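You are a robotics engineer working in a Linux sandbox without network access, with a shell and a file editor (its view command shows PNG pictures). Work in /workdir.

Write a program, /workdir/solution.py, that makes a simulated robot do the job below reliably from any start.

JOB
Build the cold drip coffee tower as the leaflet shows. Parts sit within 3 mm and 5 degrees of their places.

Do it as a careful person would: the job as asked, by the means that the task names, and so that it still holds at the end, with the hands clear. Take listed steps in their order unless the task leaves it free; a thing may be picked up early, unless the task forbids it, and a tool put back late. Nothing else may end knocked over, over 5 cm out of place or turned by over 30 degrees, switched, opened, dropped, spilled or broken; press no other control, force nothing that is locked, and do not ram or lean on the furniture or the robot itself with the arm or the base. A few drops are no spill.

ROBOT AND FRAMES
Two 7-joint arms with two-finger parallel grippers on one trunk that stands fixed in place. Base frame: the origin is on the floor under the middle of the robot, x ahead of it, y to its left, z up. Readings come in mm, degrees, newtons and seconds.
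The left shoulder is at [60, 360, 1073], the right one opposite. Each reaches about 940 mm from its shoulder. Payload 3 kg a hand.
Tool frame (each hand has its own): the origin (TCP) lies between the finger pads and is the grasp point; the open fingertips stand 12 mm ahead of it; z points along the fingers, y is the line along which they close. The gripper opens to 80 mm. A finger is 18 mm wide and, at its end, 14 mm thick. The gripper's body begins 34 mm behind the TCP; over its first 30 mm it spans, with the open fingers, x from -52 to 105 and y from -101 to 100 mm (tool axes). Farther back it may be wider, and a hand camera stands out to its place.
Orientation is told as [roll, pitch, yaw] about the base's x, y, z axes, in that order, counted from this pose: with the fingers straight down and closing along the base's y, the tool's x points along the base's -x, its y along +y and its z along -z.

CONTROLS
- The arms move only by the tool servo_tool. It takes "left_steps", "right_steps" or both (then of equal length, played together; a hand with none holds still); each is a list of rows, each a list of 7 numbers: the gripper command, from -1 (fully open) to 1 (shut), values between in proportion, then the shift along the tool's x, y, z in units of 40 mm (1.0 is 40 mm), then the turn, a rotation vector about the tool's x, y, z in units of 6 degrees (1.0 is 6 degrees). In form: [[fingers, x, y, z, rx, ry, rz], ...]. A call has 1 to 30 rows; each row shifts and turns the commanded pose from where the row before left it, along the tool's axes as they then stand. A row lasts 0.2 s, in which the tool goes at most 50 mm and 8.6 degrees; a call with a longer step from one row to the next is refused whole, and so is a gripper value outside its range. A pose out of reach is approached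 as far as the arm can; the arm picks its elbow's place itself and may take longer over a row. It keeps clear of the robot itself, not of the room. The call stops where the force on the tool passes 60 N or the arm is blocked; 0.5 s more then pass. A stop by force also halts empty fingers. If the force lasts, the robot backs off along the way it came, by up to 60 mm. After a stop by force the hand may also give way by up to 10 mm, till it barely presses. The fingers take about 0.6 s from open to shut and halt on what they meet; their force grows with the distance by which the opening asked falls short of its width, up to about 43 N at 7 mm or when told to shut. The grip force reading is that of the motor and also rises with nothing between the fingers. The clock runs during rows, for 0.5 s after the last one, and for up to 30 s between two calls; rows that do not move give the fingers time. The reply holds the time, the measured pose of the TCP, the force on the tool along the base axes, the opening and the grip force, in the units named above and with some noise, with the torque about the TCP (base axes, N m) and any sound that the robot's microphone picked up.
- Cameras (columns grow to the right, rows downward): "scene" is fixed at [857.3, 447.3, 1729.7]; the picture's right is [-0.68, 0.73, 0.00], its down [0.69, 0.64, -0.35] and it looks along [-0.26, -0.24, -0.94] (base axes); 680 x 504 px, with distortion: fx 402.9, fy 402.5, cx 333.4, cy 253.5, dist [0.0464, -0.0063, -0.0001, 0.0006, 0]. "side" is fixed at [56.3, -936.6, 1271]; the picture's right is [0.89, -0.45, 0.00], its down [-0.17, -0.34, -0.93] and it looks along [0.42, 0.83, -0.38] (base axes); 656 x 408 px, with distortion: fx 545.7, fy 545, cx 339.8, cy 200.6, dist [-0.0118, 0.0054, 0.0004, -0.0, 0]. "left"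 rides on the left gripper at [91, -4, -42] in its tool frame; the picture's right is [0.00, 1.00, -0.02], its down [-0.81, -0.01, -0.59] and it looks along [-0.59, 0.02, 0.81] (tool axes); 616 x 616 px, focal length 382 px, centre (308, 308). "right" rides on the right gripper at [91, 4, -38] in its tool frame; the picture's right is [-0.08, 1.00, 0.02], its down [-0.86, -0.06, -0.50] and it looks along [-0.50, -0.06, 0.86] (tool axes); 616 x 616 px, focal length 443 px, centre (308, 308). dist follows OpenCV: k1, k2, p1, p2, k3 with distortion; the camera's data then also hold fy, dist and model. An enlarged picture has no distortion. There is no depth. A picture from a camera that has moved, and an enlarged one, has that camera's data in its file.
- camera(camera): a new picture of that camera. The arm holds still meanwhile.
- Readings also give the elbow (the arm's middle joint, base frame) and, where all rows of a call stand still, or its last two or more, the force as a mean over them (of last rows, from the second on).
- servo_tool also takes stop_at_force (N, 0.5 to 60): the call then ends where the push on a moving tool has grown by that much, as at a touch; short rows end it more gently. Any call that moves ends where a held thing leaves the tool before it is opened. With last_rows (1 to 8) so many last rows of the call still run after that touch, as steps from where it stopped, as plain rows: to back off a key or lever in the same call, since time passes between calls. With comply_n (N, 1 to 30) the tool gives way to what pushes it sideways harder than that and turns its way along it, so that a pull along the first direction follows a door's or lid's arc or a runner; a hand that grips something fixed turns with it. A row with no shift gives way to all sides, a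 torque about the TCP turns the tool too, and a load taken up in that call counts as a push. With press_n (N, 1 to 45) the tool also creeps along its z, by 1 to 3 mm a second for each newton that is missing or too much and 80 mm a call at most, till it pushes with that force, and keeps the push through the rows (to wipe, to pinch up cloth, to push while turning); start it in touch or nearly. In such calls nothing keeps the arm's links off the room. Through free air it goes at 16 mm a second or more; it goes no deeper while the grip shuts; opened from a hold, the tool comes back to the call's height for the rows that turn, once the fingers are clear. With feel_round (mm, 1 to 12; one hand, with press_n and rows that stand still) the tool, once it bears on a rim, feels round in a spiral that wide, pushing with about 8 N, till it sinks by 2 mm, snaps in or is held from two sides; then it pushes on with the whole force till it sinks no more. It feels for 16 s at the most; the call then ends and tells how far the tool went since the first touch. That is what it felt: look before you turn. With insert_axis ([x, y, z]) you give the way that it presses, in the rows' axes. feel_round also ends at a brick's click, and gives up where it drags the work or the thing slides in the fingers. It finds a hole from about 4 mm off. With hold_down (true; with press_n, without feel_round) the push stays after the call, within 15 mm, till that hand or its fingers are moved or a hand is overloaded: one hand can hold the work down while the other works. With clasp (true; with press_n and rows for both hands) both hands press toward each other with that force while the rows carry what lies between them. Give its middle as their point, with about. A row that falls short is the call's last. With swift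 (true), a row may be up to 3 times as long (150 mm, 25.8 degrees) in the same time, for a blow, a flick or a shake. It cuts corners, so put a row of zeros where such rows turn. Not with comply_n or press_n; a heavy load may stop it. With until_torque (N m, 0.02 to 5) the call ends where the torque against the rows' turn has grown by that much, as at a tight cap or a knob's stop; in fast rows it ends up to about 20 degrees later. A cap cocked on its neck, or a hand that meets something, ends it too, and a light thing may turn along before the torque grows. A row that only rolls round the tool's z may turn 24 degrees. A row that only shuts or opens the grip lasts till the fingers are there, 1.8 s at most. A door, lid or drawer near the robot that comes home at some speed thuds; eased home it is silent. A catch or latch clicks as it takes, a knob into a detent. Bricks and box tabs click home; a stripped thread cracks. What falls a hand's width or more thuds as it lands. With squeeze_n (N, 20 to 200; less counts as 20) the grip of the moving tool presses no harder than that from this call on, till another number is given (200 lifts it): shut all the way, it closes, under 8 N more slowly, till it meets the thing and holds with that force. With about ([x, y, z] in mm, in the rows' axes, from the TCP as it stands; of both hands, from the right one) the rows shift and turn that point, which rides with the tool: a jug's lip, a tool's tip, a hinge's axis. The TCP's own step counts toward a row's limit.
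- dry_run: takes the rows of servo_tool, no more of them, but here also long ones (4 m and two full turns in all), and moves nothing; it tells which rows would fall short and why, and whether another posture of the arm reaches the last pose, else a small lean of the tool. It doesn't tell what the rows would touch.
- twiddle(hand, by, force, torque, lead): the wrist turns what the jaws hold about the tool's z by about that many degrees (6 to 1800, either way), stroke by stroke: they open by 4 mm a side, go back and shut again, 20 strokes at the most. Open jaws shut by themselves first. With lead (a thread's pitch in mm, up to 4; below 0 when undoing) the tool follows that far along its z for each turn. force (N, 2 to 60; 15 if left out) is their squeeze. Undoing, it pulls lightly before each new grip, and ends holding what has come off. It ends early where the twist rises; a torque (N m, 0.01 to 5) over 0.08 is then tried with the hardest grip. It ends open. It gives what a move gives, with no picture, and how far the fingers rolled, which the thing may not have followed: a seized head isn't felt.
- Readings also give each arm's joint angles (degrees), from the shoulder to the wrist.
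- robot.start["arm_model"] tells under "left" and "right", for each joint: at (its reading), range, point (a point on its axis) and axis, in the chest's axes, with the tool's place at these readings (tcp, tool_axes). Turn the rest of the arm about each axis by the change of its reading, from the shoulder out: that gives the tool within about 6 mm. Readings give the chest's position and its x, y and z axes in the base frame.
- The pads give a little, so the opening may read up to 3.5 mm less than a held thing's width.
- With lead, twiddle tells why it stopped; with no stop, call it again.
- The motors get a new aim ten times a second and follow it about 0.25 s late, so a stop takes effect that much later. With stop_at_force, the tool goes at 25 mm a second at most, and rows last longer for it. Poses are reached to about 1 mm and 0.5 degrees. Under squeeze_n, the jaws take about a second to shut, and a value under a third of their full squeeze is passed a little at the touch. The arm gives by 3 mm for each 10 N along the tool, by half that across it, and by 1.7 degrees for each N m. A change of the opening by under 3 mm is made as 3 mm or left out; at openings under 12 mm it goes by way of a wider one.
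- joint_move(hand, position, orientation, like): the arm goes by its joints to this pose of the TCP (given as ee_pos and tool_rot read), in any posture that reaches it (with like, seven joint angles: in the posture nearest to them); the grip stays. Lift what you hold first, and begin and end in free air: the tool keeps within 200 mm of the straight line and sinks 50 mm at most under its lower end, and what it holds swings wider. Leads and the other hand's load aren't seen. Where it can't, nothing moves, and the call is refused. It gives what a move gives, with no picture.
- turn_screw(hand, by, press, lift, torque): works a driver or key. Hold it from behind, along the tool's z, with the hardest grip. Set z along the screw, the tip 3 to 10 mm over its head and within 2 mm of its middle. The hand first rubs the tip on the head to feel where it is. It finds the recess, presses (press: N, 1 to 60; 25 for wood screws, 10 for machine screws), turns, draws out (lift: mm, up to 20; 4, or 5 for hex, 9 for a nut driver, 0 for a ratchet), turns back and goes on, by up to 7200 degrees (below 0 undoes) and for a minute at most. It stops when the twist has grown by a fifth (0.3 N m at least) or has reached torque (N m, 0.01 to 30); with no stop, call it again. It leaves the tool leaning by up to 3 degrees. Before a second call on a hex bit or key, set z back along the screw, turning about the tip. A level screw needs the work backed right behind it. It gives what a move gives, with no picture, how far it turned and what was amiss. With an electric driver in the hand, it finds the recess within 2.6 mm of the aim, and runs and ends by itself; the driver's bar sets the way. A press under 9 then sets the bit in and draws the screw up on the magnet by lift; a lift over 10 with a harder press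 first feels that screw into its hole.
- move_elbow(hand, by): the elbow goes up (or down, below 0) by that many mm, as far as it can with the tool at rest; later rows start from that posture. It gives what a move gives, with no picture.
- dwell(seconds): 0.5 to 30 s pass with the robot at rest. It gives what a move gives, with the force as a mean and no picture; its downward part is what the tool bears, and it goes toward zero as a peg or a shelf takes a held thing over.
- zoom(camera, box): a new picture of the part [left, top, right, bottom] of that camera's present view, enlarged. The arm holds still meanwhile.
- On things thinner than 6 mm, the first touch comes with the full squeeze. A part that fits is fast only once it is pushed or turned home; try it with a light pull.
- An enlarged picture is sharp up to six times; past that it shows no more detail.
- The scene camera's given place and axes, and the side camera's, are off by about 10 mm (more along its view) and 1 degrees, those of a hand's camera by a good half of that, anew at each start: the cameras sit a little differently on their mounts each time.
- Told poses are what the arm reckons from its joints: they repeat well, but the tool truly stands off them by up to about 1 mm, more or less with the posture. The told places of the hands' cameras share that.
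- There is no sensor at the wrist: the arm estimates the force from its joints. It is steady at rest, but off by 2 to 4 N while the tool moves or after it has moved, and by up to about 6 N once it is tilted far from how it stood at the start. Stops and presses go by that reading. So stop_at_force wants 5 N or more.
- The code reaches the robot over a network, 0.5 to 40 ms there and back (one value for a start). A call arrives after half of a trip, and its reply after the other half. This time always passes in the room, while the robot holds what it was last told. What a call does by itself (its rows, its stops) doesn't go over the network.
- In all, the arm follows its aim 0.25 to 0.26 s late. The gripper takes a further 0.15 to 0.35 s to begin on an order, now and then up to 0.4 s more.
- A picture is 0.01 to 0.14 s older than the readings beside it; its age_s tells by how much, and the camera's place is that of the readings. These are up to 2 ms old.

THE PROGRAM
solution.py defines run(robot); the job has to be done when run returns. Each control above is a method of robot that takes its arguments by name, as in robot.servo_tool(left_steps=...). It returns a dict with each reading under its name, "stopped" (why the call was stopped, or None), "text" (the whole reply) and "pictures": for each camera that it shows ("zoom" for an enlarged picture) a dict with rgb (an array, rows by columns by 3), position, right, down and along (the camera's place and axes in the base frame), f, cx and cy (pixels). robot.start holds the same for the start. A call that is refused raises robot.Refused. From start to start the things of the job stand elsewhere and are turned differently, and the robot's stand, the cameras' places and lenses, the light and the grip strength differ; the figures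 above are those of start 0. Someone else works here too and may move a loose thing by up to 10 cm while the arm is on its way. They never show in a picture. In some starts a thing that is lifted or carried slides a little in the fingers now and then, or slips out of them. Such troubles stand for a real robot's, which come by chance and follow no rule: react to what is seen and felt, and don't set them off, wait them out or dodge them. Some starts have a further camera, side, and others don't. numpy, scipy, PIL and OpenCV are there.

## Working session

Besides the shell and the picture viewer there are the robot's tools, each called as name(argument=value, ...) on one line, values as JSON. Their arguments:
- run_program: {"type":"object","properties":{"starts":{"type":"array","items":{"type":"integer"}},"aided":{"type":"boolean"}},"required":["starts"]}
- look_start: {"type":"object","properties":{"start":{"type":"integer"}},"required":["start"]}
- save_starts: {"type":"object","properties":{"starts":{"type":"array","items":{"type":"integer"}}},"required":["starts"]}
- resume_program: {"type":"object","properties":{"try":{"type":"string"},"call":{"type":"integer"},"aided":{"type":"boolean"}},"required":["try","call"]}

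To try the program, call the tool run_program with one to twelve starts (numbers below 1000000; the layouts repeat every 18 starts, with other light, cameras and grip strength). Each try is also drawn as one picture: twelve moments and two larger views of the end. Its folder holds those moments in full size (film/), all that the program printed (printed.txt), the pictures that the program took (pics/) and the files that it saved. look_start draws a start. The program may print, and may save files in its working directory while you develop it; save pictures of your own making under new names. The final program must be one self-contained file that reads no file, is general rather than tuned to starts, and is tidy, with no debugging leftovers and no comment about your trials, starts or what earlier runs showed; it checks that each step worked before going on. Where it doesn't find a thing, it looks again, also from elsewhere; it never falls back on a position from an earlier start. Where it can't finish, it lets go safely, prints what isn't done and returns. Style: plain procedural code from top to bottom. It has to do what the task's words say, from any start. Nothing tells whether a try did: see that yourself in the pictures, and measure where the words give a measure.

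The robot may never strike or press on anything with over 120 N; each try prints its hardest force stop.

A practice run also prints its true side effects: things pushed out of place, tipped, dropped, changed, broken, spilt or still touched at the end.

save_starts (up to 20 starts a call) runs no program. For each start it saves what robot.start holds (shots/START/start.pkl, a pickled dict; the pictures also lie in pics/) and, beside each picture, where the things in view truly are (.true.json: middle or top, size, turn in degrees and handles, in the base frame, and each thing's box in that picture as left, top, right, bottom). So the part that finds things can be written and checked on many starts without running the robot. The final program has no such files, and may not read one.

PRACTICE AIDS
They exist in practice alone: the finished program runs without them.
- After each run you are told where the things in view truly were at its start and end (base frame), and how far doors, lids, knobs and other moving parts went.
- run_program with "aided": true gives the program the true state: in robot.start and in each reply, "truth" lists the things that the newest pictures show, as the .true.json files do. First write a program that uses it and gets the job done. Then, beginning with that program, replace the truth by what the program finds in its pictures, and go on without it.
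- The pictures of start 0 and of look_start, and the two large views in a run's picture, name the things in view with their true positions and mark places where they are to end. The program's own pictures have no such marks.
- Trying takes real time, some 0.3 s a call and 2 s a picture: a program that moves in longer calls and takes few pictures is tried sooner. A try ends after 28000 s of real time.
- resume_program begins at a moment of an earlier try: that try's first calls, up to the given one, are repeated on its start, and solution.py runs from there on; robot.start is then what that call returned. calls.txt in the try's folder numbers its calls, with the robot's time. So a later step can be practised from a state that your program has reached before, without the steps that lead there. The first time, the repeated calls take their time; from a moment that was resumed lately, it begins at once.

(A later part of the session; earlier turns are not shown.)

```bash
cd /workdir && cat src/6_moves.py src/7_sight.py src/dev.py
```

```text
# ---------------------------------------------------------------------------------------------
# Moving and looking
# ---------------------------------------------------------------------------------------------

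class Setback(Exception):
    """A step went wrong in a way that another attempt may mend."""


def command(control, **arguments):
    """Run a control, keep its readings and move held parts along. Tells whether it was stopped."""
    W.reply = getattr(W.robot, control)(**arguments)
    stopped = W.reply["stopped"] or ""
    for hand, hold in W.held.items():
        W.items[hold.name] = moved(W.items[hold.name], tool_now(hand) @ inverse(hold.pose))
        if W.reply[hand + "_gripper_width"] < 1 or "left the tool" in stopped:
            raise Setback(f"the {W.held.pop(hand).name} slipped out of the fingers")
    return bool(stopped) or "leant on" in W.reply["text"]


def set_opening(hand, opening):
    W.grip[hand] = float(np.clip(1 - opening / 40, -1, 1))
    command("servo_tool", **{hand + "_steps": [[W.grip[hand], 0, 0, 0, 0, 0, 0]] * 4})


def glide(hand, target, step=12.0, force=None):
    """Move the tool straight to a pose, by so much a row. Tells whether it met something on the way."""
    start = tool_now(hand)
    way, spin = target[:3, 3] - start[:3, 3], turn_between(start, target)
    count = int(max(length(way) / step, length(spin) / 2)) + 1
    rows = [np.r_[W.grip[hand], way @ (start @ turn(*spin * k / count))[:3, :3] / count / 40, spin / count / 6].tolist()
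            for k in range(count)]
    guard = {"stop_at_force": force} if force else {}
    return any(command("servo_tool", **{hand + "_steps": rows[k:k + 30]}, **guard) for k in range(0, count, 30))


def settle(hand, target):
    """Bring the tool exactly to a pose close by. The joints stick and slip, so each correction is a partial one."""
    for _ in range(6):
        tool = tool_now(hand)
        way, spin = target[:3, 3] - tool[:3, 3], turn_between(tool, target)
        if length(way * (1, 1, 0.4)) < 0.3 and length(spin) < 0.2:
            break
        share = 1.0 if length(way) > 1.2 or length(spin) > 0.7 else 0.6
        glide(hand, shift(*share * way) @ tool @ turn(*share * spin), 4)


def feel_down(hand):
    """Press a held part lightly on the rim on which it has landed, and feel round for the opening."""
    command("servo_tool", **{hand + "_steps": [[W.grip[hand], 0, 0, 0, 0, 0, 0]] * 5}, press_n=8, feel_round=4,
            insert_axis=(-UP @ tool_now(hand)[:3, :3]).tolist())


def swing(hand, angles, halvings=3):
    """Move an arm by its joints to a posture, in shorter stages where the robot refuses. Tells whether it was stopped."""
    tool = tool_at(hand, angles)
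    with warnings.catch_warnings():
        warnings.simplefilter("ignore")  # At a pitch of 90 degrees, any split between roll and yaw will do.
        orientation = Rotation.from_matrix((tool @ DOWN)[:3, :3]).as_euler("xyz", degrees=True)
    try:
        return command("joint_move", hand=hand, position=tool[:3, 3].tolist(), orientation=orientation.tolist(),
                       like=angles.tolist())
    except W.robot.Refused:
        if not halvings:
            return glide(hand, tool, 5, force=10)
        return any(swing(hand, stage, halvings - 1) for stage in ((angles_now(hand) + angles) / 2, angles))


def travel(hand, goal):
    """Take an arm through free air to a posture."""
    obstacles = surroundings(*(hold.name for hold in W.held.values() if hold.hand == hand)) + robot_now(other(hand))
    for _ in range(5):
        if is_at(hand, goal):
            return
        for angles in find_route(hand, goal, obstacles):
            before = angles_now(hand)
            if swing(hand, angles):
                swing(hand, before)
                raise Setback("the arm was stopped on its way")
    raise Setback("there is no free route")


def look(camera, spot=None, radius=None):
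    """A view from a camera: all that it sees, or enlarged to a sphere round a spot."""
    lens, whole = W.lens[camera], spot is None
    size = np.array(lens["rgb"].shape[1::-1])
    if not whole:
        local = apply(inverse(tool_now(camera) @ mount(camera) if camera in HANDS else W.scene), [spot])[0]
        local[2] = max(local[2], 1)
        half = max(lens["f"] * radius * length(local) / local[2] ** 2, size[0] / 12)
        middle = np.clip(lens["f"] * local[:2] / local[2] + (lens["cx"], lens["cy"]), half, size - half)
        whole = half > 0.45 * size.min()
    if whole and camera in HANDS:
        return make_view(W.robot.camera(camera=camera)["pictures"][camera], camera)
    corners = np.r_[0, 0, size] if whole else np.r_[middle - half, middle + half].astype(int)
    return make_view(W.robot.zoom(camera=camera, box=corners.tolist())["pictures"]["zoom"], camera)


def viewpoint(hand, eyes, spot, dislike, obstacles):
    """The best posture in which a hand's camera looks from one of the eye points at a spot, or None."""
    along = unit(spot - eyes)
    right = unit(np.cross(W.random.normal(size=eyes.shape), along))
    cameras = np.array([frame(np.c_[x, np.cross(z, x), z], eye) for x, z, eye in zip(right, along, eyes)])
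    tools = cameras @ turn(x=-6) @ inverse(mount(hand))
    costs, angles = judge_paths(hand, tools[:, None], np.full(len(tools), 80.0), obstacles)
    costs = costs + dislike(tools[:, :3, 3])
    return angles[costs.argmin()] if np.isfinite(costs.min()) else None


def choose_posts():
    """For each hand, a posture out of the way from which it watches the tower."""
    tower = W.items["base"].pose[:3, 3] + 170 * UP
    for hand, side in zip(HANDS, (1, -1)):
        def in_the_way(places):
            return (np.maximum(380 - length((places - tower)[:, :2]), 0) / 40 + np.maximum(places[:, 0] - 380, 0) / 100
                    + np.maximum(330 - side * places[:, 1], 0) / 100)

        eyes = W.random.uniform((280, 220, W.table + 280), (500, 440, W.table + 480), (400, 3)) * (1, side, 1)
        W.post[hand] = viewpoint(hand, eyes, tower, in_the_way, surroundings())


def room_limits():
    """The robot's own stand, and the left side of the room beyond the kit: a wall, a door and its lever."""
    wall = shift(400, max(530, 150 + max(ball(item)[0][1] for item in W.items.values())))
    stand = [thing([drum(110, 600, 1180)], shift(60, side * 360)) for side in (-1, 1)]
    return stand + [thing([box(90, 120, 0, 1900), box(190, 520, 0, 760)], shift()),
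                    *(thing([box(900, 100, 0, 2000)], wall @ turn(z=skew) @ shift(y=100)) for skew in (0, 6)),
                    thing([box(130, 60, 190, 380)], wall @ shift(z=W.table))]


# ---------------------------------------------------------------------------------------------
# Keeping track of where things are
# ---------------------------------------------------------------------------------------------

# The left hand's survey poses, which the right hand mirrors: x, y, height, roll, pitch and yaw.
SURVEY = [(540, 300, 0, 0, 5, 15), (690, 300, -20, 5, 14, 0), (670, 280, -30, 15, 0, -65),
          (540, 70, 0, 0, -18, 0), (620, 80, -20, 0, 12, 0), (620, -10, -30, -20, 0, 55)]

# How far a part may have moved in the fingers, and the share of its edges from which a thing counts as seen.
PLAY = [1.6, 0.5, 1.6, 0.8, 2.5, 0.8]
SEEN = 0.35


def swing_to(hand, position, orientation):
    tool = frame(Rotation.from_euler("xyz", orientation, degrees=True).as_matrix(), position) @ DOWN
    angles = angles_now(hand)[None]
    for _ in range(2):
        angles = solve(hand, tool[None], angles, ease=0.3)[0]
    swing(hand, angles[0])


def aim_scene_camera():
    """Find the table's colour in the scene camera, and that camera's true pose from the parts that it shows."""
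    parts = kit_without()
    middles = np.array([ball(item)[0] for item in parts])
    view = look("scene")
    table = W.random.dirichlet(np.full(len(parts), 0.2), (60, 60)) @ middles
    colours, seen = plan_layers([view], on_level(table[..., :2], W.table), lambda view: view.rgb)
    W.white["scene"] = np.median(colours[seen > 0], axis=0)
    pivot = shift(*middles.mean(axis=0))
    for spread in ([14, 14, 12, 0.3, 0.3, 0.8], [3, 3, 8, 0.8, 0.8, 0.3]):
        seen = max((fit([view], parts, [], spread, pivot) for _ in range(2)), key=lambda result: result.share)
        W.scene = view.pose = inverse(motion_of(seen.change, pivot)) @ view.pose


def aim_post_camera(hand):
    """Find from the parts that it shows how a hand's camera is truly aimed at its post."""
    view = look(hand)
    seen = fit([view], kit_without(), [], [1, 1, 1, 0.4, 0.4, 0.3], view.pose)
    W.post_aim[hand] = inverse(motion_of(seen.change * (seen.share > SEEN), view.pose))


def distance_to(mask):
    """Signed distances on the floor plan to the marked cells."""
    if not mask.any():
        return np.full(mask.shape, 1000.0)
    return FLOOR_CELL * (ndimage.distance_transform_edt(~mask) - ndimage.distance_transform_edt(mask))


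def chart_room(views):
    """Chart the patch that the kit covers, the doubtful room beside and behind it, and any coloured clutter."""
    kit, ground = kit_without(), on_level(FLOOR_PLAN, W.table + 50)
    edges = np.vstack([apply(item.pose, outline(solid, UP, 10)[0]) for item in kit for solid in item.solids])[:, :2]
    rim = ConvexHull(edges).equations
    W.inward = -(FLOOR_PLAN @ rim[:, :2].T + rim[:, 2]).max(axis=2)
    furnished = FLOOR_PLAN[..., 0] > edges[:, 0].min()
    front = np.cumsum(W.inward > 0, axis=0) < (W.inward > 0).any(axis=0)
    W.to_doubt = distance_to(furnished & ~front & (W.inward < -50))
    layers, seen = plan_layers(views, ground)
    for view, free in zip(views, seen):
        eye = view.pose[:3, 3]
        bare = (render(kit + W.fixtures, eye, unit(ground.reshape(-1, 3) - eye))[1] == 1).all(axis=1)
        free *= ndimage.binary_erosion(bare.reshape(free.shape))
    coloured = plan_picture(length(layers[..., 1:]) > 0.14 + 0.3 * layers[..., 0], seen) > 0.5
    W.to_clutter = distance_to(furnished & ~front & ndimage.binary_opening(coloured, np.ones((2, 2))))


def survey():
    """Look over the table with both hands, and find the kit and what stands round it. Lists the parts in doubt."""
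    height, views = np.mean([tool_now(hand)[2, 3] for hand in HANDS]) + 90, []
    swing_to("right", (400, -330, height), (0, 0, 0))
    for hand, side in SIDES.items():
        set_opening(hand, 54)
        for x, y, z, roll, pitch, yaw in SURVEY:
            swing_to(hand, (x, 80 + side * y, height + z), (side * roll, pitch, side * yaw))
            command("dwell", seconds=0.6)
            views.append(look(hand))
        swing_to(hand, (400, side * 330, height), (0, 0, 0))
    marks = calibrate(views)
    find_table(views)
    measure_kit(views)
    W.fixtures = [find_leaflet(marks)]
    doubtful = []
    for name in ["base", *UPRIGHTS, "pale shelf", "dark shelf", "valve holder", "tank lid", "grounds glass",
                 "water tank", "carafe", "shower screen"]:
        kind = "upright" if name in UPRIGHTS else name
        seen = locate(views, kind, kit_without(), RESTS[kind][0])
        W.items[name] = seen.items[0]
        if seen.share < SEEN:
            doubtful.append(name)
    W.items["drip valve"] = part("drip valve", W.items["valve holder"].pose @ shift(z=4 * W.tall))
    chart_room(views)
    W.fixtures += room_limits()
    choose_posts()
    for hand in HANDS:
        travel(hand, W.post[hand])
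    command("dwell", seconds=0.6)
    aim_scene_camera()
    for hand in HANDS:
        aim_post_camera(hand)
    return doubtful


def misfit(name, pose):
    """How far a part's middle is from where it would be in a pose, and by what angle it is turned from it."""
    item = W.items[name]
    angle = lean(inverse(pose) @ item.pose) if item.solids[0].round else length(turn_between(pose, item.pose))
    return length(ball(item)[0] - ball(moved(item, pose))[0]), angle


def correct(names, motion):
    """Move what is believed of things."""
    W.items.update({name: moved(W.items[name], motion @ W.items[name].pose) for name in names})
    for hand, hold in W.held.items():
        hold.pose = inverse(W.items[hold.name].pose) @ tool_now(hand)


def refit(views, name, spread, pivot=None, beyond=0.0):
    """Set a part where the views show it, if that is beyond so much from where it was. Tells whether they do."""
    seen = best_fit(views, [W.items[name]], kit_without(name), spread, pivot)
    if seen.share > SEEN and max(misfit(name, seen.items[0].pose)) >= beyond:
        correct([name], seen.items[0].pose @ inverse(W.items[name].pose))
    return seen.share > SEEN


def is_missed(fits):
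    """Whether views that should show a thing plainly do not."""
    counts = [seen.count for seen in fits]
    return sum(counts) > 80 and np.average([seen.share for seen in fits], weights=counts) < SEEN


def sight_joint(name, hand):
    """Measure a part against the tower with all three cameras.

    Each camera is a little off, so a view is trusted mainly for how the two lie to each other in it.
    """
    item, step = W.items[name], STEPS[W.items[name].kind]
    gate = seat_of(name) @ shift(z=step.gates[-1] * W.tall * (over_seat(name) > 8))
    middle, across = ball(item)[0], max(max(solid.a, solid.b) for solid in item.solids)
    spot, radius = (middle + gate[:3, 3]) / 2, length(middle - gate[:3, 3]) / 2 + max(across, 35) + 30
    views = [look(camera, spot, radius) for camera in (hand, other(hand), "scene")]
    pivot, play = (tool_now(hand), PLAY) if hand in W.held else (shift(*middle), [2.5] * 6)
    refit(views, name, play, pivot, beyond=3)
    mates = [key for key in W.built if W.items[key].kind in step.mates and key != name]
    normal, pull = np.diag(np.r_[3, 3, 1.5, 0.01, 0.01, 1.5, play, [0.7] * 3, [2.0] * 6] ** -2.0), np.zeros(21)
    pull[2] = 0.5 * normal[2, 2] * (W.table - W.items["base"].pose[2, 3])
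    for body, (label, names, centre, spread) in enumerate((("tower", mates, gate, [3, 3, 2, 0, 0, 1.5]),
                                                           (name, [name], pivot, [2.2, 2.2, 2.2, 1.5, 1.5, 1]))):
        fits = [fit([view], [W.items[key] for key in names], kit_without(*names), spread, centre) for view in views]
        if is_missed(fits) and not (body and hand in W.held):
            raise Setback(f"the {label} is not where it should be")
        for number in np.flatnonzero([seen.share > SEEN and seen.count > 15 for seen in fits]):
            seen, mix = fits[number], np.eye(6, 21, 6 * body)
            mix[:3, 12 + 3 * number:15 + 3 * number] = centre[:3, :3].T
            ray = np.r_[(inverse(centre) @ views[number].pose)[:3, 3], 0, 0, 0]
            doubt = np.eye(6) * (0.2 / seen.share) ** 2 + np.outer(ray, ray) * 0.012 ** 2
            soften = mix.T @ np.linalg.inv(np.eye(6) + seen.normal[:6, :6] @ doubt)
            normal, pull = normal + soften @ seen.normal[:6, :6] @ mix, pull + soften @ seen.pull[:6]
    change = np.linalg.solve(normal, pull)
    correct([key for key in W.built if key != name], motion_of(change[:6], gate))
    correct([name], motion_of(change[6:12], pivot))


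def sight_tower():
    """Set the tower where the free cameras show it, and list the parts of it that they miss in their places."""
    stand_back()
    base = W.items["base"]
    views = [look(camera, base.pose[:3, 3] + 150 * UP, 240) for camera in (*HANDS, "scene") if camera not in W.held]
    seen = best_fit(views, [W.items[name] for name in W.built], kit_without(*W.built), sliding("base", 3, 2))
    if seen.share > SEEN:
        correct(W.built, seen.items[0].pose @ inverse(base.pose))
    return [name for name in W.built
            if is_missed([fit([view], [W.items[name]], kit_without(name), [1.2] * 6) for view in views])]


def stand_back():
    """Take the empty hands to their posts, and open them so that their cameras see past the fingers."""
    for hand in sorted(HANDS, key=lambda hand: -tool_now(hand)[2, 3]):
        if hand not in W.held:
            travel(hand, W.post[hand])
            set_opening(hand, 80)


def look_at(spot, earlier):
    """A view of a spot by an empty hand, from a side from which the earlier views do not show it."""
    hand = max((hand for hand in HANDS if hand not in W.held), key=lambda hand: SIDES[hand] * (spot[1] - 50))
    if not W.held:
        travel(other(hand), W.post[other(hand)])
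    eyes = spot + W.random.uniform(260, 340, (300, 1)) * unit(W.random.normal((-0.3, 0, 1), (0.45, 0.55, 0), (300, 3)))
    sides, obstacles = unit(eyes - spot), surroundings() + robot_now(other(hand))
    stale = sum(np.exp(-4 * length(sides - unit(view.pose[:3, 3] - spot)) ** 2) for view in earlier)
    in_front = [item for item in obstacles if length(ball(item)[0] - spot) > 20]
    hidden = np.isfinite(render(in_front, spot + 10 * UP, sides)[0])
    angles = viewpoint(hand, eyes, spot, lambda places: 4 * stale + 6 * hidden, obstacles)
    if angles is not None:
        travel(hand, angles)
        command("dwell", seconds=0.5)
    return look(hand)


def squared(name, item):
    """A part in the pose, of those that look alike, that is nearest to its seat's or has a level y axis."""
    if item.solids[0].round and 20 < lean(item.pose) < 160:
        level = unit(np.cross(UP, item.pose[:3, 2]))
        return moved(item, frame(np.c_[np.cross(level, item.pose[:3, 2]), level, item.pose[:3, 2]], item.pose[:3, 3]))
    return moved(item, min(item.pose @ symmetries(item.kind, 1), key=lambda pose: length(turn_between(seat_of(name), pose))))


def likeliest(views, name, guesses):
    """The best fit of a part near one of the guessed poses or anywhere on the table, perhaps leaning on something."""
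    item, others = W.items[name], kit_without(name)
    starts = [locate(views, item.kind, others, side) for side in RESTS[item.kind]]
    starts += [fit(views, [moved(item, pose)], others, [spread] * 6) for pose in guesses for spread in (2, 8)]
    fits = [fit(views, start.items, others, [1.5] * 6) for start in starts]
    return max(fits, key=merit)


def search(name):
    """Look for a part round where it was last, and then all over the table, until it is clearly seen."""
    item, found, views = W.items[name], W.items[name], [look("scene")]
    guesses = [item.pose, seat_of(name)] if name in ORDER else [item.pose]
    guesses += [W.items["valve holder"].pose @ shift(z=4 * W.tall)] * (name == "drip valve")
    spots = [ball(item)[0][:2]] * 2 + [W.random.choice(FLOOR_PLAN[W.inward > 0]) for _ in range(5)]
    for spot in spots:
        views.append(look_at(np.r_[spot, W.table + 20], views))
        found = likeliest(views[:1] + views[1:][-3:], name, guesses + [found.pose]).items[0]
        views.append(look_at(ball(found)[0], views))
        seen = likeliest(views[:1] + views[-2:], name, guesses + [found.pose])
        if seen.share > 0.5 and seen.count > 60 and length(ball(seen.items[0])[0] - ball(found)[0]) < 80:
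            pose = squared(name, seen.items[0]).pose if name in ORDER else seen.items[0].pose
            return correct(W.built if name == "base" else [name], pose @ inverse(item.pose))
        found = seen.items[0]
    raise Setback(f"the {name} is nowhere to be seen")




# ---- dev wrapper
import pickle as _pk, time as _tm, sys as _sys, traceback as _tb, copy as _cp
np.set_printoptions(suppress=True, precision=1, linewidth=200, legacy='1.25')
_L = dict(fits=[], pics=0, states=[], path=[])
def _wrap(name):
    def deco(f):
        g = globals()[name]; globals()[name] = lambda *a, **k: f(g, *a, **k)
    return deco
def _strip(v): return SimpleNamespace(**{k: x for k, x in vars(v).items() if k not in ('rgb', 'features', 'free')})
@_wrap('look')
def _(g, *a, **k):
    v = g(*a, **k); v.n = _L['pics']; _L['pics'] += 1; _L.setdefault('views', []).append(_strip(v)); _L['views'][-1].reply = {k: x for k, x in W.reply.items() if k not in ('pictures', 'text', 'arm_model')}; return v
@_wrap('fit')
def _(g, views, items, others, spread, pivot=None):
    r = g(views, items, others, spread, pivot)
    if W.post and _sys._getframe(2).f_code.co_name not in ('locate', '<listcomp>', '<genexpr>') or _sys._getframe(3).f_code.co_name == 'sight_joint':
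        _L['fits'].append(([_strip(v) for v in views], items, list(others), spread, pivot, r.items))
        print('   fit#%d' % (len(_L['fits']) - 1), items[0].kind, [v.camera[0] + str(v.n) for v in views], 'sh %.2f n %d' % (r.share, r.count), r.change[:6])
    return r
@_wrap('command')
def _(g, c, **k):
    try: return g(c, **k)
    finally: _logc(c)
def _logc(c):
    _L['path'].append((c, W.reply['clock'], [angles_now(h) for h in HANDS], [W.reply[h + '_gripper_width'] for h in HANDS], [W.reply[h + '_ft_force'] for h in HANDS], [W.reply[h + '_torque'] for h in HANDS]))
    x = ' '.join(l for l in W.reply['text'].split('\n') if not l.startswith(('left_', 'right_', 'chest', 'clock', 'hardest', 'stops so')) and 'joints allow' not in l)
    if x and 'changed by as much as was asked' not in x or 'sound' in x: print('   !', c, W.reply['clock'], x[:250])
    _L['path'][-1] += (x,)
@_wrap('glide')
def _(g, hand, target, step=12.0, force=None):
    a = tool_now(hand); f = np.array(W.reply[hand + '_ft_force']); r = g(hand, target, step, force); b = tool_now(hand)
    if _sys._getframe(2).f_code.co_name != 'settle': print('   glide', hand[0], W.reply['clock'], _sys._getframe(2).f_code.co_name, (target - a)[:3, 3], 'left', (target - b)[:3, 3], '%.1f' % length(turn_between(b, target)), 'dF', W.reply[hand + '_ft_force'] - f, 'w', W.reply[hand + '_gripper_width'], 'HIT' * r)
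    return r
@_wrap('swing')
def _(g, hand, q, *a):
    r = g(hand, q, *a)
    if W.post: print('   swing', hand[0], W.reply['clock'], tool_now(hand)[:3, 3].round(), q.round(), 'dq %.0f' % abs(q - angles_now(hand)).max(), 'w', W.reply[hand + '_gripper_width'], 'STOPPED' * r, 'REFUSED %d' % a if a else '')
    return r
@_wrap('grip')
def _(g, name, move):
    r = g(name, move); print('   grip', name, '%.1f' % move.grasp.width, W.reply[move.hand + '_gripper_width'], W.reply[move.hand + '_gripper_force'], r); return r
def _desc(m):
    p = m.grasp.pose; return '%s[%d,%d,%d t%d %s w%d]%.1f' % (m.hand[0], *p[:3, 3], 180.4 - lean(p), '^' if p[2, 0] > .01 else 'v' if p[2, 0] < -.01 else '-', m.grasp.width, m.cost)
def _state(): return _cp.deepcopy({k: v for k, v in vars(W).items() if k not in ('robot', 'arms', 'reply', 'lens', 'inward', 'to_doubt', 'to_clutter')} | {'reply': {k: v for k, v in W.reply.items() if k != 'pictures'}})
for _n in ('pick', 'hand_over', 'place', 'lay_down'):
    @_wrap(_n)
    def _(g, name, move, *a, _n=_n):
        _L['states'].append((_n, name, move, _state()))
        print(_n.upper(), name, _desc(move), 't', W.reply['clock'], 'state', len(_L['states']) - 1, 'call', W.robot.n); return g(name, move, *a)
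def _true(name):
    it = W.items[name]; c = ball(it)[0]
    T = [t for t in _L.get('truth', []) if it.kind in t['name']]
    return min(T, key=lambda t: length(t['centre'] - c)) if T else None
def note(tag, name, move):
    seat = seat_of(name) @ move.turn; it = W.items[name]; t = _true(name); b = _true('base')
    print(' ', tag, name, 'off', (ball(it)[0] - ball(moved(it, seat))[0]) @ W.items['base'].pose[:3, :3], 'ang %.1f' % misfit(name, seat)[1],
          '' if not (t and b) else ('TRUE err', ball(it)[0] - t['centre'], 'tilt', t['tilt'], 'foot %.1f' % ((t['foot_top_z'][0] - b['foot_top_z'][0]) / _L['tall'])))
class _Robot:
    def __init__(s, r): s.r = r; s.start = r.start; s.Refused = r.Refused; s.n = 0
    def __getattr__(s, k):
        def f(**a):
            o = getattr(s.r, k)(**a); s.n += 1
            if k in ('camera', 'zoom') and o.get('truth'):
                T = o['truth']['things'] if isinstance(o['truth'], dict) else o['truth']
                _L.setdefault('truths', {})[_L['pics']] = T
                _L['truth'] = T + [t for t in _L.get('truth', []) if t['name'] not in [u['name'] for u in T]]
                for t in T:
                    if 'upright' in t['name']: _L['tall'] = max(t['size']) / 231
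            return o
        return f
@_wrap('survey')
def _(g):
    d = g(); print('SURVEY table %.1f wide %.3f tall %.3f' % (W.table, W.wide, W.tall), {k[:8]: ball(v)[0][:2].round().tolist() for k, v in W.items.items()}, d); return d
@_wrap('run')
def _(g, robot):
    import io, contextlib
    out = io.StringIO()
    with contextlib.redirect_stdout(out):
        try: g(_Robot(robot))
        except Exception: print('CRASH', _tb.format_exc())
    open('dev.txt', 'w').write(out.getvalue()); _L['end'] = _state(); _L['room'] = {k: getattr(W, k, None) for k in ('inward', 'to_doubt', 'to_clutter', 'lens')}
    _L['start'] = {k: v for k, v in robot.start.items() if k != 'pictures'}
    _pk.dump(_L, open('dev.pkl', 'wb'))
    print([l[:110] for l in out.getvalue().split('\n') if l and not l.startswith((' ', 'PICK', 'HAND_', 'PLACE', 'SURVEY', 'before', 'after'))][-5:])
PATIENCE = 11
@_wrap('sight_joint')
def _(g, name, hand):
    a = (inverse(seat_of(name)) @ W.items[name].pose)[:3, 3]; g(name, hand); b = inverse(seat_of(name)) @ W.items[name].pose
    print('   joint', a, '->', b[:3, 3], 'lean %.1f' % lean(b))

@_wrap('feel_down')
def _(g, hand):
    a = tool_now(hand); g(hand); print('   FEEL', (tool_now(hand) - a)[:3, 3], W.reply['clock'])
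@_wrap('likeliest')
def _(g, views, name, guesses):
    _L.setdefault('searches', []).append(([_strip(v) for v in views], name, guesses, _state(), _L.get('truth')))
    r = g(views, name, guesses); t = _true(name)
    print('   LIKELIEST#%d' % (len(_L['searches']) - 1), name, [v.camera[0] + str(v.n) for v in views], 'sh %.2f n %d' % (r.share, r.count), ball(r.items[0])[0], 'lean %.0f' % lean(r.items[0].pose), t and (t['centre'], t['tilt'])); return r
@_wrap('locate')
def _(g, views, kind, others, side):
    r = g(views, kind, others, side)
    if not W.post: print('   locate', kind, '%.2f %d' % (r.share, r.count))
    return r
@_wrap('is_missed')
def _(g, fits):
    r = g(fits); n = sum(f.count for f in fits)
    if _sys._getframe(2).f_code.co_name != 'sight_joint': print('   check', fits[0].items[0].kind, '%.2f' % (sum(f.share * f.count for f in fits) / max(n, 1)), n, 'MISSED' * bool(r))
    return r
@_wrap('set_opening')
def _(g, hand, opening):
    g(hand, opening); print('   opening', hand[0], '%.1f' % opening, W.reply[hand + '_gripper_width'])
```

```bash
cd /workdir && grep -v "swing\|fit#" runs/029_start114/dev.txt | head -120 | cut -c1-230
```

```text
   opening l 54.0 54.1
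   opening r 54.0 54.1
   locate base 0.88 949
   locate upright 0.77 1433
   locate upright 0.70 328
   locate pale shelf 0.80 392
   locate dark shelf 0.81 622
   locate valve holder 0.64 894
   locate tank lid 0.75 450
   locate grounds glass 0.76 1536
   locate water tank 0.68 1399
   locate carafe 0.44 609
   locate shower screen 0.74 243
SURVEY table 836.5 wide 1.015 tall 1.038 {'base': [621.0, 362.0], 'first up': [700.0, 206.0], 'second u': [689.0, 664.0], 'pale she': [590.0, 546.0], 'dark she': [759.0, 521.0], 'valve ho': [824.0, 185.0], 'tank lid': [568.0, 139.
PICK first upright r[8,0,66 t105 v w60]1.0 t 87.5 state 0 call 49
   opening r 68.9 69.0
   glide r 132.7 pick [  4.1   5.5 -52.8] left [-0.5 -0.6 -0.2] 0.1 dF [ 0.   0.4 -0.9] w 69.0 
   glide r 136.2 pick [  1.1   1.1 -26.5] left [0.3 0.3 0.5] 0.1 dF [-0.5  0.   0.8] w 69.0 
   opening r 0.0 60.5
   grip first upright 60.9 60.5 39.3 True
   glide r 141.0 pick [ 0.  0. 50.] left [-0.1  0.1  0.3] 0.1 dF [-0.2  0.4 -2.4] w 60.5 
HAND_OVER first upright l[0,-2,105 t60 v w12]1.9 t 141.0 state 1 call 62
   opening l 24.2 24.0
   glide l 158.3 hand_over [ -2.6 -25.   -1.3] left [ 0.2  0.3 -0.4] 0.3 dF [ 0.7  2.  -0.2] w 24.0 
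   glide l 161.2 hand_over [ -2.9 -34.4  -3.9] left [ 0.3 -0.7  0.5] 0.4 dF [-0.9 -0.3  0.5] w 24.0 
   opening l 0.0 12.2
   grip first upright 12.2 12.2 38.9 True
   opening r 66.5 66.4
   glide r 168.1 let_go [ -6.  -12.4  57.5] left [ 0.1 -0.5  0.1] 0.2 dF [ 0.6 -0.8 -0.2] w 66.4 
PLACE first upright l[0,-2,105 t60 v w12]0.5 t 172.0 state 2 call 86
   joint [-0.3 69.3 91. ] -> [-1.2 69.8 92.5] lean 0.7
   glide l 181.8 line_up [  7.6 -68.1 -67.8] left [-0.4 -0.1 -0.1] 0.2 dF [0.  0.7 0.1] w 12.2 
   joint [ 0.2  0.5 24.8] -> [ 0.8  1.2 24.2] lean 0.3
   glide l 192.3 enter [  0.   0. -12.] left [ 0.4 -0.2 -0.6] 0.1 dF [0.2 0.7 0.2] w 12.2 
   glide l 193.6 insert [  0.    0.  -10.1] left [ 0.  -0.6 -0.2] 0.1 dF [ 0.9 -0.8  1. ] w 12.2 
   glide l 196.5 insert [ 0.  -0.6 -9.2] left [-0.4 -0.2 -6.1] 0.1 dF [-0.2  0.1  0.3] w 12.2 HIT
   joint [-0.5  0.2  0.1] -> [-0.3  0.2 -0. ] lean 0.1
  before release first upright off [-0.3  0.1 -0. ] ang 0.5 ('TRUE err', array([-0.2, -0.1,  0.2]), 'tilt', 0, 'foot 6.7')
   opening l 18.2 18.2
   glide l 202.1 let_go [-6.5 69.7 48.8] left [ 0.5  0.3 -1.1] 0.1 dF [ 0.  -0.5 -0.4] w 18.2 
   joint [-0.3  0.2 -0. ] -> [ 0.2  0.1 -0.5] lean 0.0
  after release first upright off [ 0.1  0.2 -0.5] ang 0.2 ('TRUE err', array([-0.4, -0.5, -0.8]), 'tilt', 0, 'foot 6.7')
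PICK second upright l[8,0,97 t105 v w60]1.4 t 202.1 state 3 call 113
   opening l 68.9 69.0
   glide l 214.1 pick [  7.8   2.4 -51.8] left [-0.   0.1 -0.9] 0.3 dF [ 0.4 -0.4  1.4] w 69.0 
   glide l 217.6 pick [  1.4   0.4 -26.8] left [-0.1 -0.1  0.2] 0.2 dF [ 0.9  0.  -0.9] w 69.0 
   opening l 0.0 60.2
   grip second upright 60.9 60.2 38.9 True
   glide l 222.4 pick [ 0.  0. 50.] left [-0.1 -0.6  0.9] 0.1 dF [-0.5  0.7 -0.9] w 60.2 
HAND_OVER second upright r[0,-2,152 t60 v w12]2.1 t 222.4 state 4 call 123
   opening r 24.2 24.3
   glide r 244.9 hand_over [25.1 -2.7  8.2] left [-0.6  0.1  0.1] 0.4 dF [-1.5  1.8 -2.1] w 24.3 
   glide r 247.8 hand_over [30.1 -2.1 16.9] left [0.  0.3 0.7] 0.4 dF [-1.2 -1.2 -0.6] w 24.3 
   opening r 0.0 12.2
   grip second upright 12.2 12.2 39.0 True
   opening l 66.2 66.1
   glide l 253.8 let_go [-19.5  12.9  55.5] left [-0.   0.1 -0.2] 0.0 dF [-0.7 -1.1 -0.4] w 66.1 
PLACE second upright r[0,-2,152 t60 v w12]1.5 t 260.1 state 5 call 151
   joint [  0.1 -69.7  92.1] -> [ -4.5 -72.   93.9] lean 0.6
   glide r 274.6 line_up [ -2.1  70.5 -69.2] left [ 0.1  0.2 -0.9] 0.2 dF [ 0.1 -2.   3.9] w 12.2 
   joint [-0.   0.2 25.6] -> [ 0.5 -0.6 26.7] lean 0.2
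   glide r 282.5 enter [  0.   0. -12.] left [ -0.   -0.1 -12. ] 0.0 dF [ -1.8   1.5 -18.7] w 12.2 HIT
   ! servo_tool 299.6 the right tool went since the first touch: [-0.5, 0.0, -0.1]
   FEEL [-0.8 -0.3 -0.1] 299.6
   glide r 300.3 enter [ 0.   0.  -1.5] left [ 0.3  0.  -1.4] 0.1 dF [-0.2 -0.9  2.9] w 12.2 
   joint [ 1.8  0.7 26.6] -> [ 2.  -0.3 26.6] lean 1.2
   glide r 308.8 enter [  0.   0. -12.] left [ -0.6   0.2 -11.9] 0.4 dF [ -1.3   0.8 -25. ] w 12.2 HIT
   ! servo_tool 326.1 the right tool went since the first touch: [1.1, 0.6, -0.1]
   FEEL [ 1.   0.9 -0.2] 326.1
   glide r 326.8 enter [ 0.  0. -1.] left [ 0.1 -0.1 -1. ] 0.1 dF [ 0.3  0.5 -0.1] w 12.2 
   joint [ 2.5  0.6 26.2] -> [ 2.5  0.1 27.3] lean 0.3
   glide r 334.5 enter [  0.   0. -12.] left [ -0.9  -0.3 -12.1] 0.0 dF [ -2.1   3.7 -29.5] w 12.2 HIT
   ! servo_tool 351.6 the right tool went since the first touch: [-0.6, -0.2, -0.1]
   FEEL [-0.7 -0.1 -0.4] 351.6
   glide r 352.3 enter [ 0.   0.  -1.8] left [-0.3  0.1 -1.8] 0.4 dF [0.  0.4 3.4] w 12.2 
   joint [ 3.3  2.  27. ] -> [ 2.6  0.9 27.8] lean 0.1
   glide r 353.6 line_up [-3.7 -0.1 -3.2] left [-1.3  0.2 -3.2] 1.0 dF [2.9 1.8 3.3] w 12.2 
   joint [ 2.4  0.9 27.9] -> [ 2.3  0.8 28.4] lean 1.1
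   glide r 354.9 line_up [-0.8  0.1 -3.7] left [-0.8  0.4 -3.6] 0.4 dF [0.9 0.8 4.7] w 12.3 
   joint [ 0.2  0.7 28.3] -> [ 2.   1.  28.7] lean 1.0
   glide r 356.2 line_up [-0.9  0.4 -4. ] left [ 0.5  0.2 -4.2] 0.6 dF [-0.9 -0.8  5.3] w 12.5 
   joint [-0.8  0.8 28.9] -> [ 1.7  0.9 28.4] lean 1.4
   glide r 357.5 line_up [ 0.3  0.2 -3.7] left [-0.9  0.4 -3.6] 0.2 dF [ 0.8 -0.1  6.3] w 12.6 
   glide r 358.2 place [0. 0. 0.] left [ 0.1  0.  -0. ] 0.0 dF [-0.1  0.2 -0.2] w 12.6 
   glide r 362.5 place [  8.  -69.9  63.1] left [ 1.2 -3.8 19.4] 2.3 dF [ -3.7  -0.2 -31. ] w 12.2 
Setback: the second upright does not come over its seat
   opening l 80.0 80.0
   check base 0.90 317 
   check upright 0.95 370 
PLACE second upright r[0,-1,148 t61 v w12]1.6 t 364.2 state 6 call 218
   joint [  1.1 -69.8  89.5] -> [ -6.7 -69.   89.7] lean 1.9
   glide r 372.2 line_up [ -6.2  69.2 -64.9] left [-0.9  1.7 -3.4] 0.2 dF [-0.1 -1.   1.3] w 12.2 HIT
   joint [ 0.8 -1.7 28. ] -> [ 2.4 -2.3 25.8] lean 0.3
   glide r 380.0 enter [  0.   0. -12.] left [  0.1  -0.  -12.1] 0.3 dF [  1.   -0.5 -10.7] w 12.2 HIT
   ! servo_tool 389.9 the right tool went since the first touch: [-4.3, 0.7, -21.9] stopped in row 5 (right hand): it sank and bears again, or is held from two sides; the commanded pose is now the measured one
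   FEEL [ -4.3   0.4 -21.9] 389.9
   glide r 392.0 insert [ 0.   0.  -9.8] left [ 0.2  0.1 -9.8] 0.0 dF [0.6 0.4 0.3] w 12.2 HIT
   joint [-0.1 -0.1  3.8] -> [-4.4  0.   6.1] lean 0.1
  before release second upright off [-4.3  0.1  6.1] ang 0.2 ('TRUE err', array([-0.4,  0.7,  2.9]), 'tilt', 0, 'foot 6.7')
   glide r 398.0 insert [ 0.   0.  -4.9] left [-0.2  0.  -3.2] 0.0 dF [ 0.7 -0.6  6.3] w 12.2 
   glide r 400.4 insert [ -0.2   0.  -12.2] left [ -0.3   0.1 -12.2] 0.0 dF [ 0.5  0.2 -4.5] w 12.2 HIT
   joint [ 1.3 -0.3  6.2] -> [-4.8  0.2  7.6] lean 0.2
  before release second upright off [-5.2  0.3  7.6] ang 0.2 ('TRUE err', array([0.2, 0.7, 4.7]), 'tilt', 0, 'foot 6.7')
   glide r 406.7 insert [ 0.   0.  -6.3] left [-0.1  0.  -4.5] 0.2 dF [-0.1 -0.9  1.8] w 12.2 HIT
   joint [0.5 0.3 7.5] -> [-4.4  0.5  6.8] lean 0.2
  before release second upright off [-4.8  0.4  6.8] ang 0.2 ('TRUE err', array([-0.5,  0.5,  4.7]), 'tilt', 0, 'foot 6.7')
   glide r 412.6 place [ 0.   0.  18.8] left [0.5 0.1 0.8] 0.2 dF [ 1.   1.1 -2.1] w 12.2 
   glide r 416.9 place [  7.8 -70.   62.9] left [-0.2 -1.3 -0.4] 0.0 dF [-0.4 -0.6 -0.4] w 12.2 
Setback: the second upright sticks above its seat
   opening l 80.0 80.0
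   check base 0.92 337 
   check upright 0.96 370 
PLACE second upright r[0,-2,147 t62 v w12]1.6 t 418.2 state 7 call 270
   joint [ -2.5 -68.3  89.7] -> [ -5.4 -67.8  88.6] lean 0.2
   glide r 424.9 line_up [ -3.2  68.1 -63.9] left [ 0.2  4.6 -2.9] 0.3 dF [-0.3  0.7  3.9] w 12.2 HIT
   joint [ 0.  -4.4 27.6] -> [ 0.9 -4.6 27.7] lean 0.7
   glide r 426.4 line_up [ 0.3  4.4 -3.1] left [-0.4  1.  -3.3] 0.4 dF [-0.6 -2.8  4.2] w 12.2 
   joint [ 0.8 -1.5 27.9] -> [ 1.1 -1.9 26. ] lean 0.3
   glide r 434.3 enter [  0.   0. -12.] left [  1.1  -0.8 -12. ] 0.5 dF [ -2.3  -1.  -10.2] w 12.2 HIT
   ! servo_tool 452.8 the right tool went since the first touch: [-0.1, -0.4, -0.1]
```

```bash
cd /workdir && grep -v "swing" runs/029_start114/dev.txt | sed -n '/PLACE second upright/,$p' | head -70 | cut -c1-200; cat jv.py; cat fv.py
```

```text
PLACE second upright r[0,-2,152 t60 v w12]1.5 t 260.1 state 5 call 151
   fit#38 upright ['r39', 'l40', 's41'] sh 0.80 n 470 [ 1.4 -0.1 -0.6 -0.9  0.4 -0.1]
   fit#39 base ['r39'] sh 0.00 n 0 [0. 0. 0. 0. 0. 0.]
   fit#40 base ['l40'] sh 0.97 n 223 [ 0.9  0.5 -0.2  0.  -0.   0. ]
   fit#41 base ['s41'] sh 0.83 n 230 [ 3.4  1.  -1.2  0.   0.   0.1]
   fit#42 upright ['r39'] sh 1.00 n 117 [ 1.8 -0.1  0.1 -0.1  0.4 -0. ]
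   fit#43 upright ['l40'] sh 0.92 n 221 [ 2.1 -0.8 -0.4 -0.4  0.4  0.3]
   fit#44 upright ['s41'] sh 0.96 n 119 [ 0.2  1.7  0.   0.6  0.6 -0. ]
   joint [  0.1 -69.7  92.1] -> [ -4.5 -72.   93.9] lean 0.6
   glide r 274.6 line_up [ -2.1  70.5 -69.2] left [ 0.1  0.2 -0.9] 0.2 dF [ 0.1 -2.   3.9] w 12.2 
   fit#45 upright ['r42', 'l43', 's44'] sh 0.91 n 481 [ 1.3 -0.4  0.2 -1.   0.1 -0.4]
   fit#46 base ['r42'] sh 0.00 n 0 [0. 0. 0. 0. 0. 0.]
   fit#47 base ['l43'] sh 0.93 n 236 [-2.8 -0.3  0.6  0.  -0.   0. ]
   fit#48 base ['s44'] sh 0.72 n 160 [-0.6 -0.1 -0.1  0.  -0.   0. ]
   fit#49 upright ['r42'] sh 1.00 n 112 [ 1.  -0.6  0.2 -0.1  0.1 -0.1]
   fit#50 upright ['l43'] sh 0.97 n 237 [-1.4  2.  -1.6 -0.1  0.   0.1]
   fit#51 upright ['s44'] sh 0.99 n 128 [ 0.3  1.  -0.2  0.3  0.2 -0.1]
   joint [-0.   0.2 25.6] -> [ 0.5 -0.6 26.7] lean 0.2
   glide r 282.5 enter [  0.   0. -12.] left [ -0.   -0.1 -12. ] 0.0 dF [ -1.8   1.5 -18.7] w 12.2 HIT
   ! servo_tool 299.6 the right tool went since the first touch: [-0.5, 0.0, -0.1]
   FEEL [-0.8 -0.3 -0.1] 299.6
   glide r 300.3 enter [ 0.   0.  -1.5] left [ 0.3  0.  -1.4] 0.1 dF [-0.2 -0.9  2.9] w 12.2 
   fit#52 upright ['r45', 'l46', 's47'] sh 0.92 n 453 [ 1.5 -0.   0.1 -1.   0.4 -0.3]
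   fit#53 base ['r45'] sh 0.00 n 0 [0. 0. 0. 0. 0. 0.]
   fit#54 base ['l46'] sh 0.97 n 229 [-2.8 -1.   1.5  0.  -0.   0.1]
   fit#55 base ['s47'] sh 0.73 n 157 [-0.5 -0.5 -0.1  0.  -0.   0.1]
   fit#56 upright ['r45'] sh 1.00 n 110 [ 1.1 -0.3 -0.3 -0.4  0.3 -0.1]
   fit#57 upright ['l46'] sh 0.99 n 231 [-1.5  2.1 -1.8 -0.4  0.3  0.1]
   fit#58 upright ['s47'] sh 0.96 n 116 [ 0.3  1.1 -0.2  0.2  0.6  0.1]
   joint [ 1.8  0.7 26.6] -> [ 2.  -0.3 26.6] lean 1.2
   glide r 308.8 enter [  0.   0. -12.] left [ -0.6   0.2 -11.9] 0.4 dF [ -1.3   0.8 -25. ] w 12.2 HIT
   ! servo_tool 326.1 the right tool went since the first touch: [1.1, 0.6, -0.1]
   FEEL [ 1.   0.9 -0.2] 326.1
   glide r 326.8 enter [ 0.  0. -1.] left [ 0.1 -0.1 -1. ] 0.1 dF [ 0.3  0.5 -0.1] w 12.2 
   fit#59 upright ['r48', 'l49', 's50'] sh 0.89 n 481 [ 1.4 -0.3  0.1 -0.9  0.  -0.2]
   fit#60 base ['r48'] sh 0.00 n 0 [0. 0. 0. 0. 0. 0.]
   fit#61 base ['l49'] sh 0.96 n 238 [-2.7 -0.7  1.3  0.  -0.   0. ]
   fit#62 base ['s50'] sh 0.73 n 159 [-0.6 -0.3 -0.1 -0.  -0.   0. ]
   fit#63 upright ['r48'] sh 1.00 n 110 [ 0.7 -0.6 -0.1 -0.1  0.2  0.1]
   fit#64 upright ['l49'] sh 0.98 n 227 [-2.   1.7 -1.9 -0.2  0.   0.5]
   fit#65 upright ['s50'] sh 0.91 n 127 [ 0.3  0.9 -0.1  0.3  0.4  0.1]
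   joint [ 2.5  0.6 26.2] -> [ 2.5  0.1 27.3] lean 0.3
   glide r 334.5 enter [  0.   0. -12.] left [ -0.9  -0.3 -12.1] 0.0 dF [ -2.1   3.7 -29.5] w 12.2 HIT
   ! servo_tool 351.6 the right tool went since the first touch: [-0.6, -0.2, -0.1]
   FEEL [-0.7 -0.1 -0.4] 351.6
   glide r 352.3 enter [ 0.   0.  -1.8] left [-0.3  0.1 -1.8] 0.4 dF [0.  0.4 3.4] w 12.2 
   fit#66 upright ['r51', 'l52', 's53'] sh 0.92 n 462 [ 1.2  0.4  0.1 -1.2  0.4 -0.4]
   fit#67 base ['r51'] sh 0.00 n 0 [0. 0. 0. 0. 0. 0.]
   fit#68 base ['l52'] sh 0.96 n 233 [-2.8 -0.6  2.1  0.  -0.  -0. ]
   fit#69 base ['s53'] sh 0.73 n 158 [-0.5 -0.1 -0.1 -0.  -0.  -0. ]
   fit#70 upright ['r51'] sh 1.00 n 108 [ 1.1 -0.1 -0.2 -0.1  0.4  0.1]
   fit#71 upright ['l52'] sh 0.99 n 224 [-1.5  1.6 -1.6 -0.4  0.3  0.5]
   fit#72 upright ['s53'] sh 0.99 n 127 [ 0.2  1.3 -0.2 -0.1  0.3 -0.1]
   joint [ 3.3  2.  27. ] -> [ 2.6  0.9 27.8] lean 0.1
   glide r 353.6 line_up [-3.7 -0.1 -3.2] left [-1.3  0.2 -3.2] 1.0 dF [2.9 1.8 3.3] w 12.2 
   fit#73 upright ['r54', 'l55', 's56'] sh 0.90 n 452 [ 1.5  0.3  0.5 -1.   0.1 -0.5]
   fit#74 base ['r54'] sh 0.00 n 0 [0. 0. 0. 0. 0. 0.]
   fit#75 base ['l55'] sh 0.87 n 229 [-2.7 -0.7  1.9  0.  -0.   0.1]
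   fit#76 base ['s56'] sh 0.73 n 157 [-0.6 -0.1 -0.1 -0.  -0.   0. ]
   fit#77 upright ['r54'] sh 0.99 n 106 [ 0.2 -0.1 -0.4  0.1  0.2 -0.1]
   fit#78 upright ['l55'] sh 0.98 n 221 [-1.   1.5 -1.1 -0.2 -0.   0.3]
   fit#79 upright ['s56'] sh 1.00 n 113 [-0.1  1.4  0.1 -0.2  0.3 -0.4]
   joint [ 2.4  0.9 27.9] -> [ 2.3  0.8 28.4] lean 1.1
   glide r 354.9 line_up [-0.8  0.1 -3.7] left [-0.8  0.4 -3.6] 0.4 dF [0.9 0.8 4.7] w 12.3 
   fit#80 upright ['r57', 'l58', 's59'] sh 0.90 n 471 [ 2.3 -0.2  1.2 -0.6 -0.2 -0.7]
   fit#81 base ['r57'] sh 0.00 n 0 [0. 0. 0. 0. 0. 0.]
   fit#82 base ['l58'] sh 0.92 n 231 [-3.2 -0.2  1.3  0.  -0.   0. ]
   fit#83 base ['s59'] sh 0.73 n 157 [-1.1  0.1 -0.1  0.  -0.   0. ]
   fit#84 upright ['r57'] sh 0.99 n 106 [ 0.1 -0.4 -0.3  0.4  0.  -0.5]
   fit#85 upright ['l58'] sh 0.99 n 225 [-0.6  1.7 -0.6  0.4 -0.2  0. ]
"python3 jv.py run name hand fit# : replay a joint sighting and draw the joint solution on the 3 views"
from t5 import *
if __name__=='__main__':
  ims=[];A=sys.argv[1:]
  g=off.fit
  def f(V,it,*a):
    r=g(V,it,*a);print('  ',it[0].kind,V[0].camera,'%.2f'%r.share,r.count,r.change[:6]);return r
  off.fit=f
  while A:
    d,name,hand,k=A[:4];A=A[4:];L=loadrun(d);k=int(k);name=[n for n in ORDER if n.startswith(name)][0]
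    replay(L,name,hand,[k,k+1,k+2],np.zeros(3))
    print((inverse(seat_of(name))@W.items[name].pose)[:3,3])
    mates=[key for key in W.built if W.items[key].kind in STEPS[W.items[name].kind].mates]+[name]
    ims.append(np.hstack([cv2.resize(draw(L['fits'][j][0][0],[W.items[n] for n in mates],kit_without(*mates),crop=False),(560,560),interpolation=cv2.INTER_AREA) for j in (k,k+1,k+2)]))
  cv2.imwrite('v/f.png',np.vstack(ims))
"python3 fv.py run_dir fit# ... -> v/f.png"
from off import *
def loadrun(d):
    d='/workdir/runs/'+d; L=pickle.load(open(d+'/dev.pkl','rb'));vars(W).update(L['end']);W.arms={};W.tried=[];W.post_aim=getattr(W,'post_aim',{});vars(W).update(L['room'] if isinstance(L['room'],dict) else {})
    for h in HANDS: learn_arm(h,L['start'])
    L['files']=sorted((f for f in glob.glob(d+'/pics/*.png') if not f.split('/')[-1].startswith('000_')),key=lambda f:int(f.split('/')[-1].split('_')[0]))
    return L
def withrgb(L,v):
    v.rgb=cv2.imread(L['files'][v.n])[...,::-1].copy();return v
if __name__=='__main__':
    ims=[]
    for a in sys.argv[1:]:
        if 'start' in a: L=loadrun(a);continue
        V,items,others,spread,pivot,res=L['fits'][int(a)]
        ims+=[cv2.resize(draw(withrgb(L,v),res,others,crop=False),(600,600),interpolation=cv2.INTER_AREA) for v in V]
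    n=2 if len(ims)<=4 else 3
    ims+=[ims[0]*0]*(-len(ims)%n)
    im=np.vstack([np.hstack(ims[k:k+n]) for k in range(0,len(ims),n)])
    cv2.imwrite('/workdir/v/f.png',im if n==2 else cv2.resize(im,None,fx=.8,fy=.8,interpolation=cv2.INTER_AREA))
```

```bash
cd /workdir && export OMP_NUM_THREADS=1 && python3 fv.py 029_start114 46 47 48 49 50 51 && cat t5.py
```

```text
"replay sight_joint on the last hover sight before each seating; compare with offset implied by the seated tool pose"
from fv import *
import off,re
def cases(d):
    L=loadrun(d); name=None; last=[]; S=[]; out=[]
    for l in open(f'runs/{d}/dev.txt'):
        if l.startswith('PLACE'): m=re.match(r'PLACE (.*?) ([lr])\[',l); name=m[1]; hand={'l':'left','r':'right'}[m[2]]; S=[]
        elif 'fit#' in l: last.append(int(l.split('#')[1].split()[0]))
        elif l.startswith('   joint'): S.append(last[-3:])
        elif 'before release' in l and len(S)>1:
            foot=re.search(r"'foot (\S+)'",l)
            if not foot or abs(float(foot[1])-STEPS[name.replace('first ','').replace('second ','')].height)<2: out.append((name,hand,S[-2],S[-1]))
    return L,out
def replay(L,name,hand,F,kick):
    V=[withrgb(L,L['fits'][k][0][0]) for k in F]; _,items,others,_,tool,_=L['fits'][F[0]]
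    names=list(L['end']['items']); o=list(others); o.insert(names.index(name),items[0])
    W.items={n:part(i.kind,i.pose) for n,i in zip(names,o)}; W.built=['base']+ORDER[:ORDER.index(name)]
    W.held={hand:SimpleNamespace(name=name,hand=hand,pose=None)}
    off.tool_now=lambda h:tool; off.look=lambda c,*a,**k:[v for v in V if v.camera==c][0]
    correct(W.built,shift(*kick))
    for _ in range(2): sight_joint(name,hand)
    return tool
if __name__=='__main__':
    E={}
    for d in [a for a in sys.argv[1:] if 'start' in a] or ['015_start0','015_start1','014_start2','014_start3','014_start5','015_start6','015_start7','015_start8','015_start9']:
        L,C=cases(d); row=[]
        for name,hand,F,G in C:
            if [a for a in sys.argv[1:] if 'start' not in a] and not any(a in name for a in sys.argv[1:]): continue
            W.random=np.random.default_rng(1)
            try: replay(L,name,hand,F,np.random.default_rng(F[0]).normal(0,1,3))
            except Setback as e: row.append(str(e)); continue
            e=(inverse(seat_of(name))@L['fits'][G[0]][4]@inverse(W.held[hand].pose))[:3,3]
            row.append('%s#%d %s'%(name[:3],F[0],str(e.round(1)).replace('  ',' '))); E.setdefault(W.items[name].kind,[]).append(e)
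        print(d[9:],' '.join(row),flush=True)
    for k,e in E.items(): print(k,'mean',np.mean(e,0),'rms',np.sqrt(np.mean(np.square(e),0)))
```

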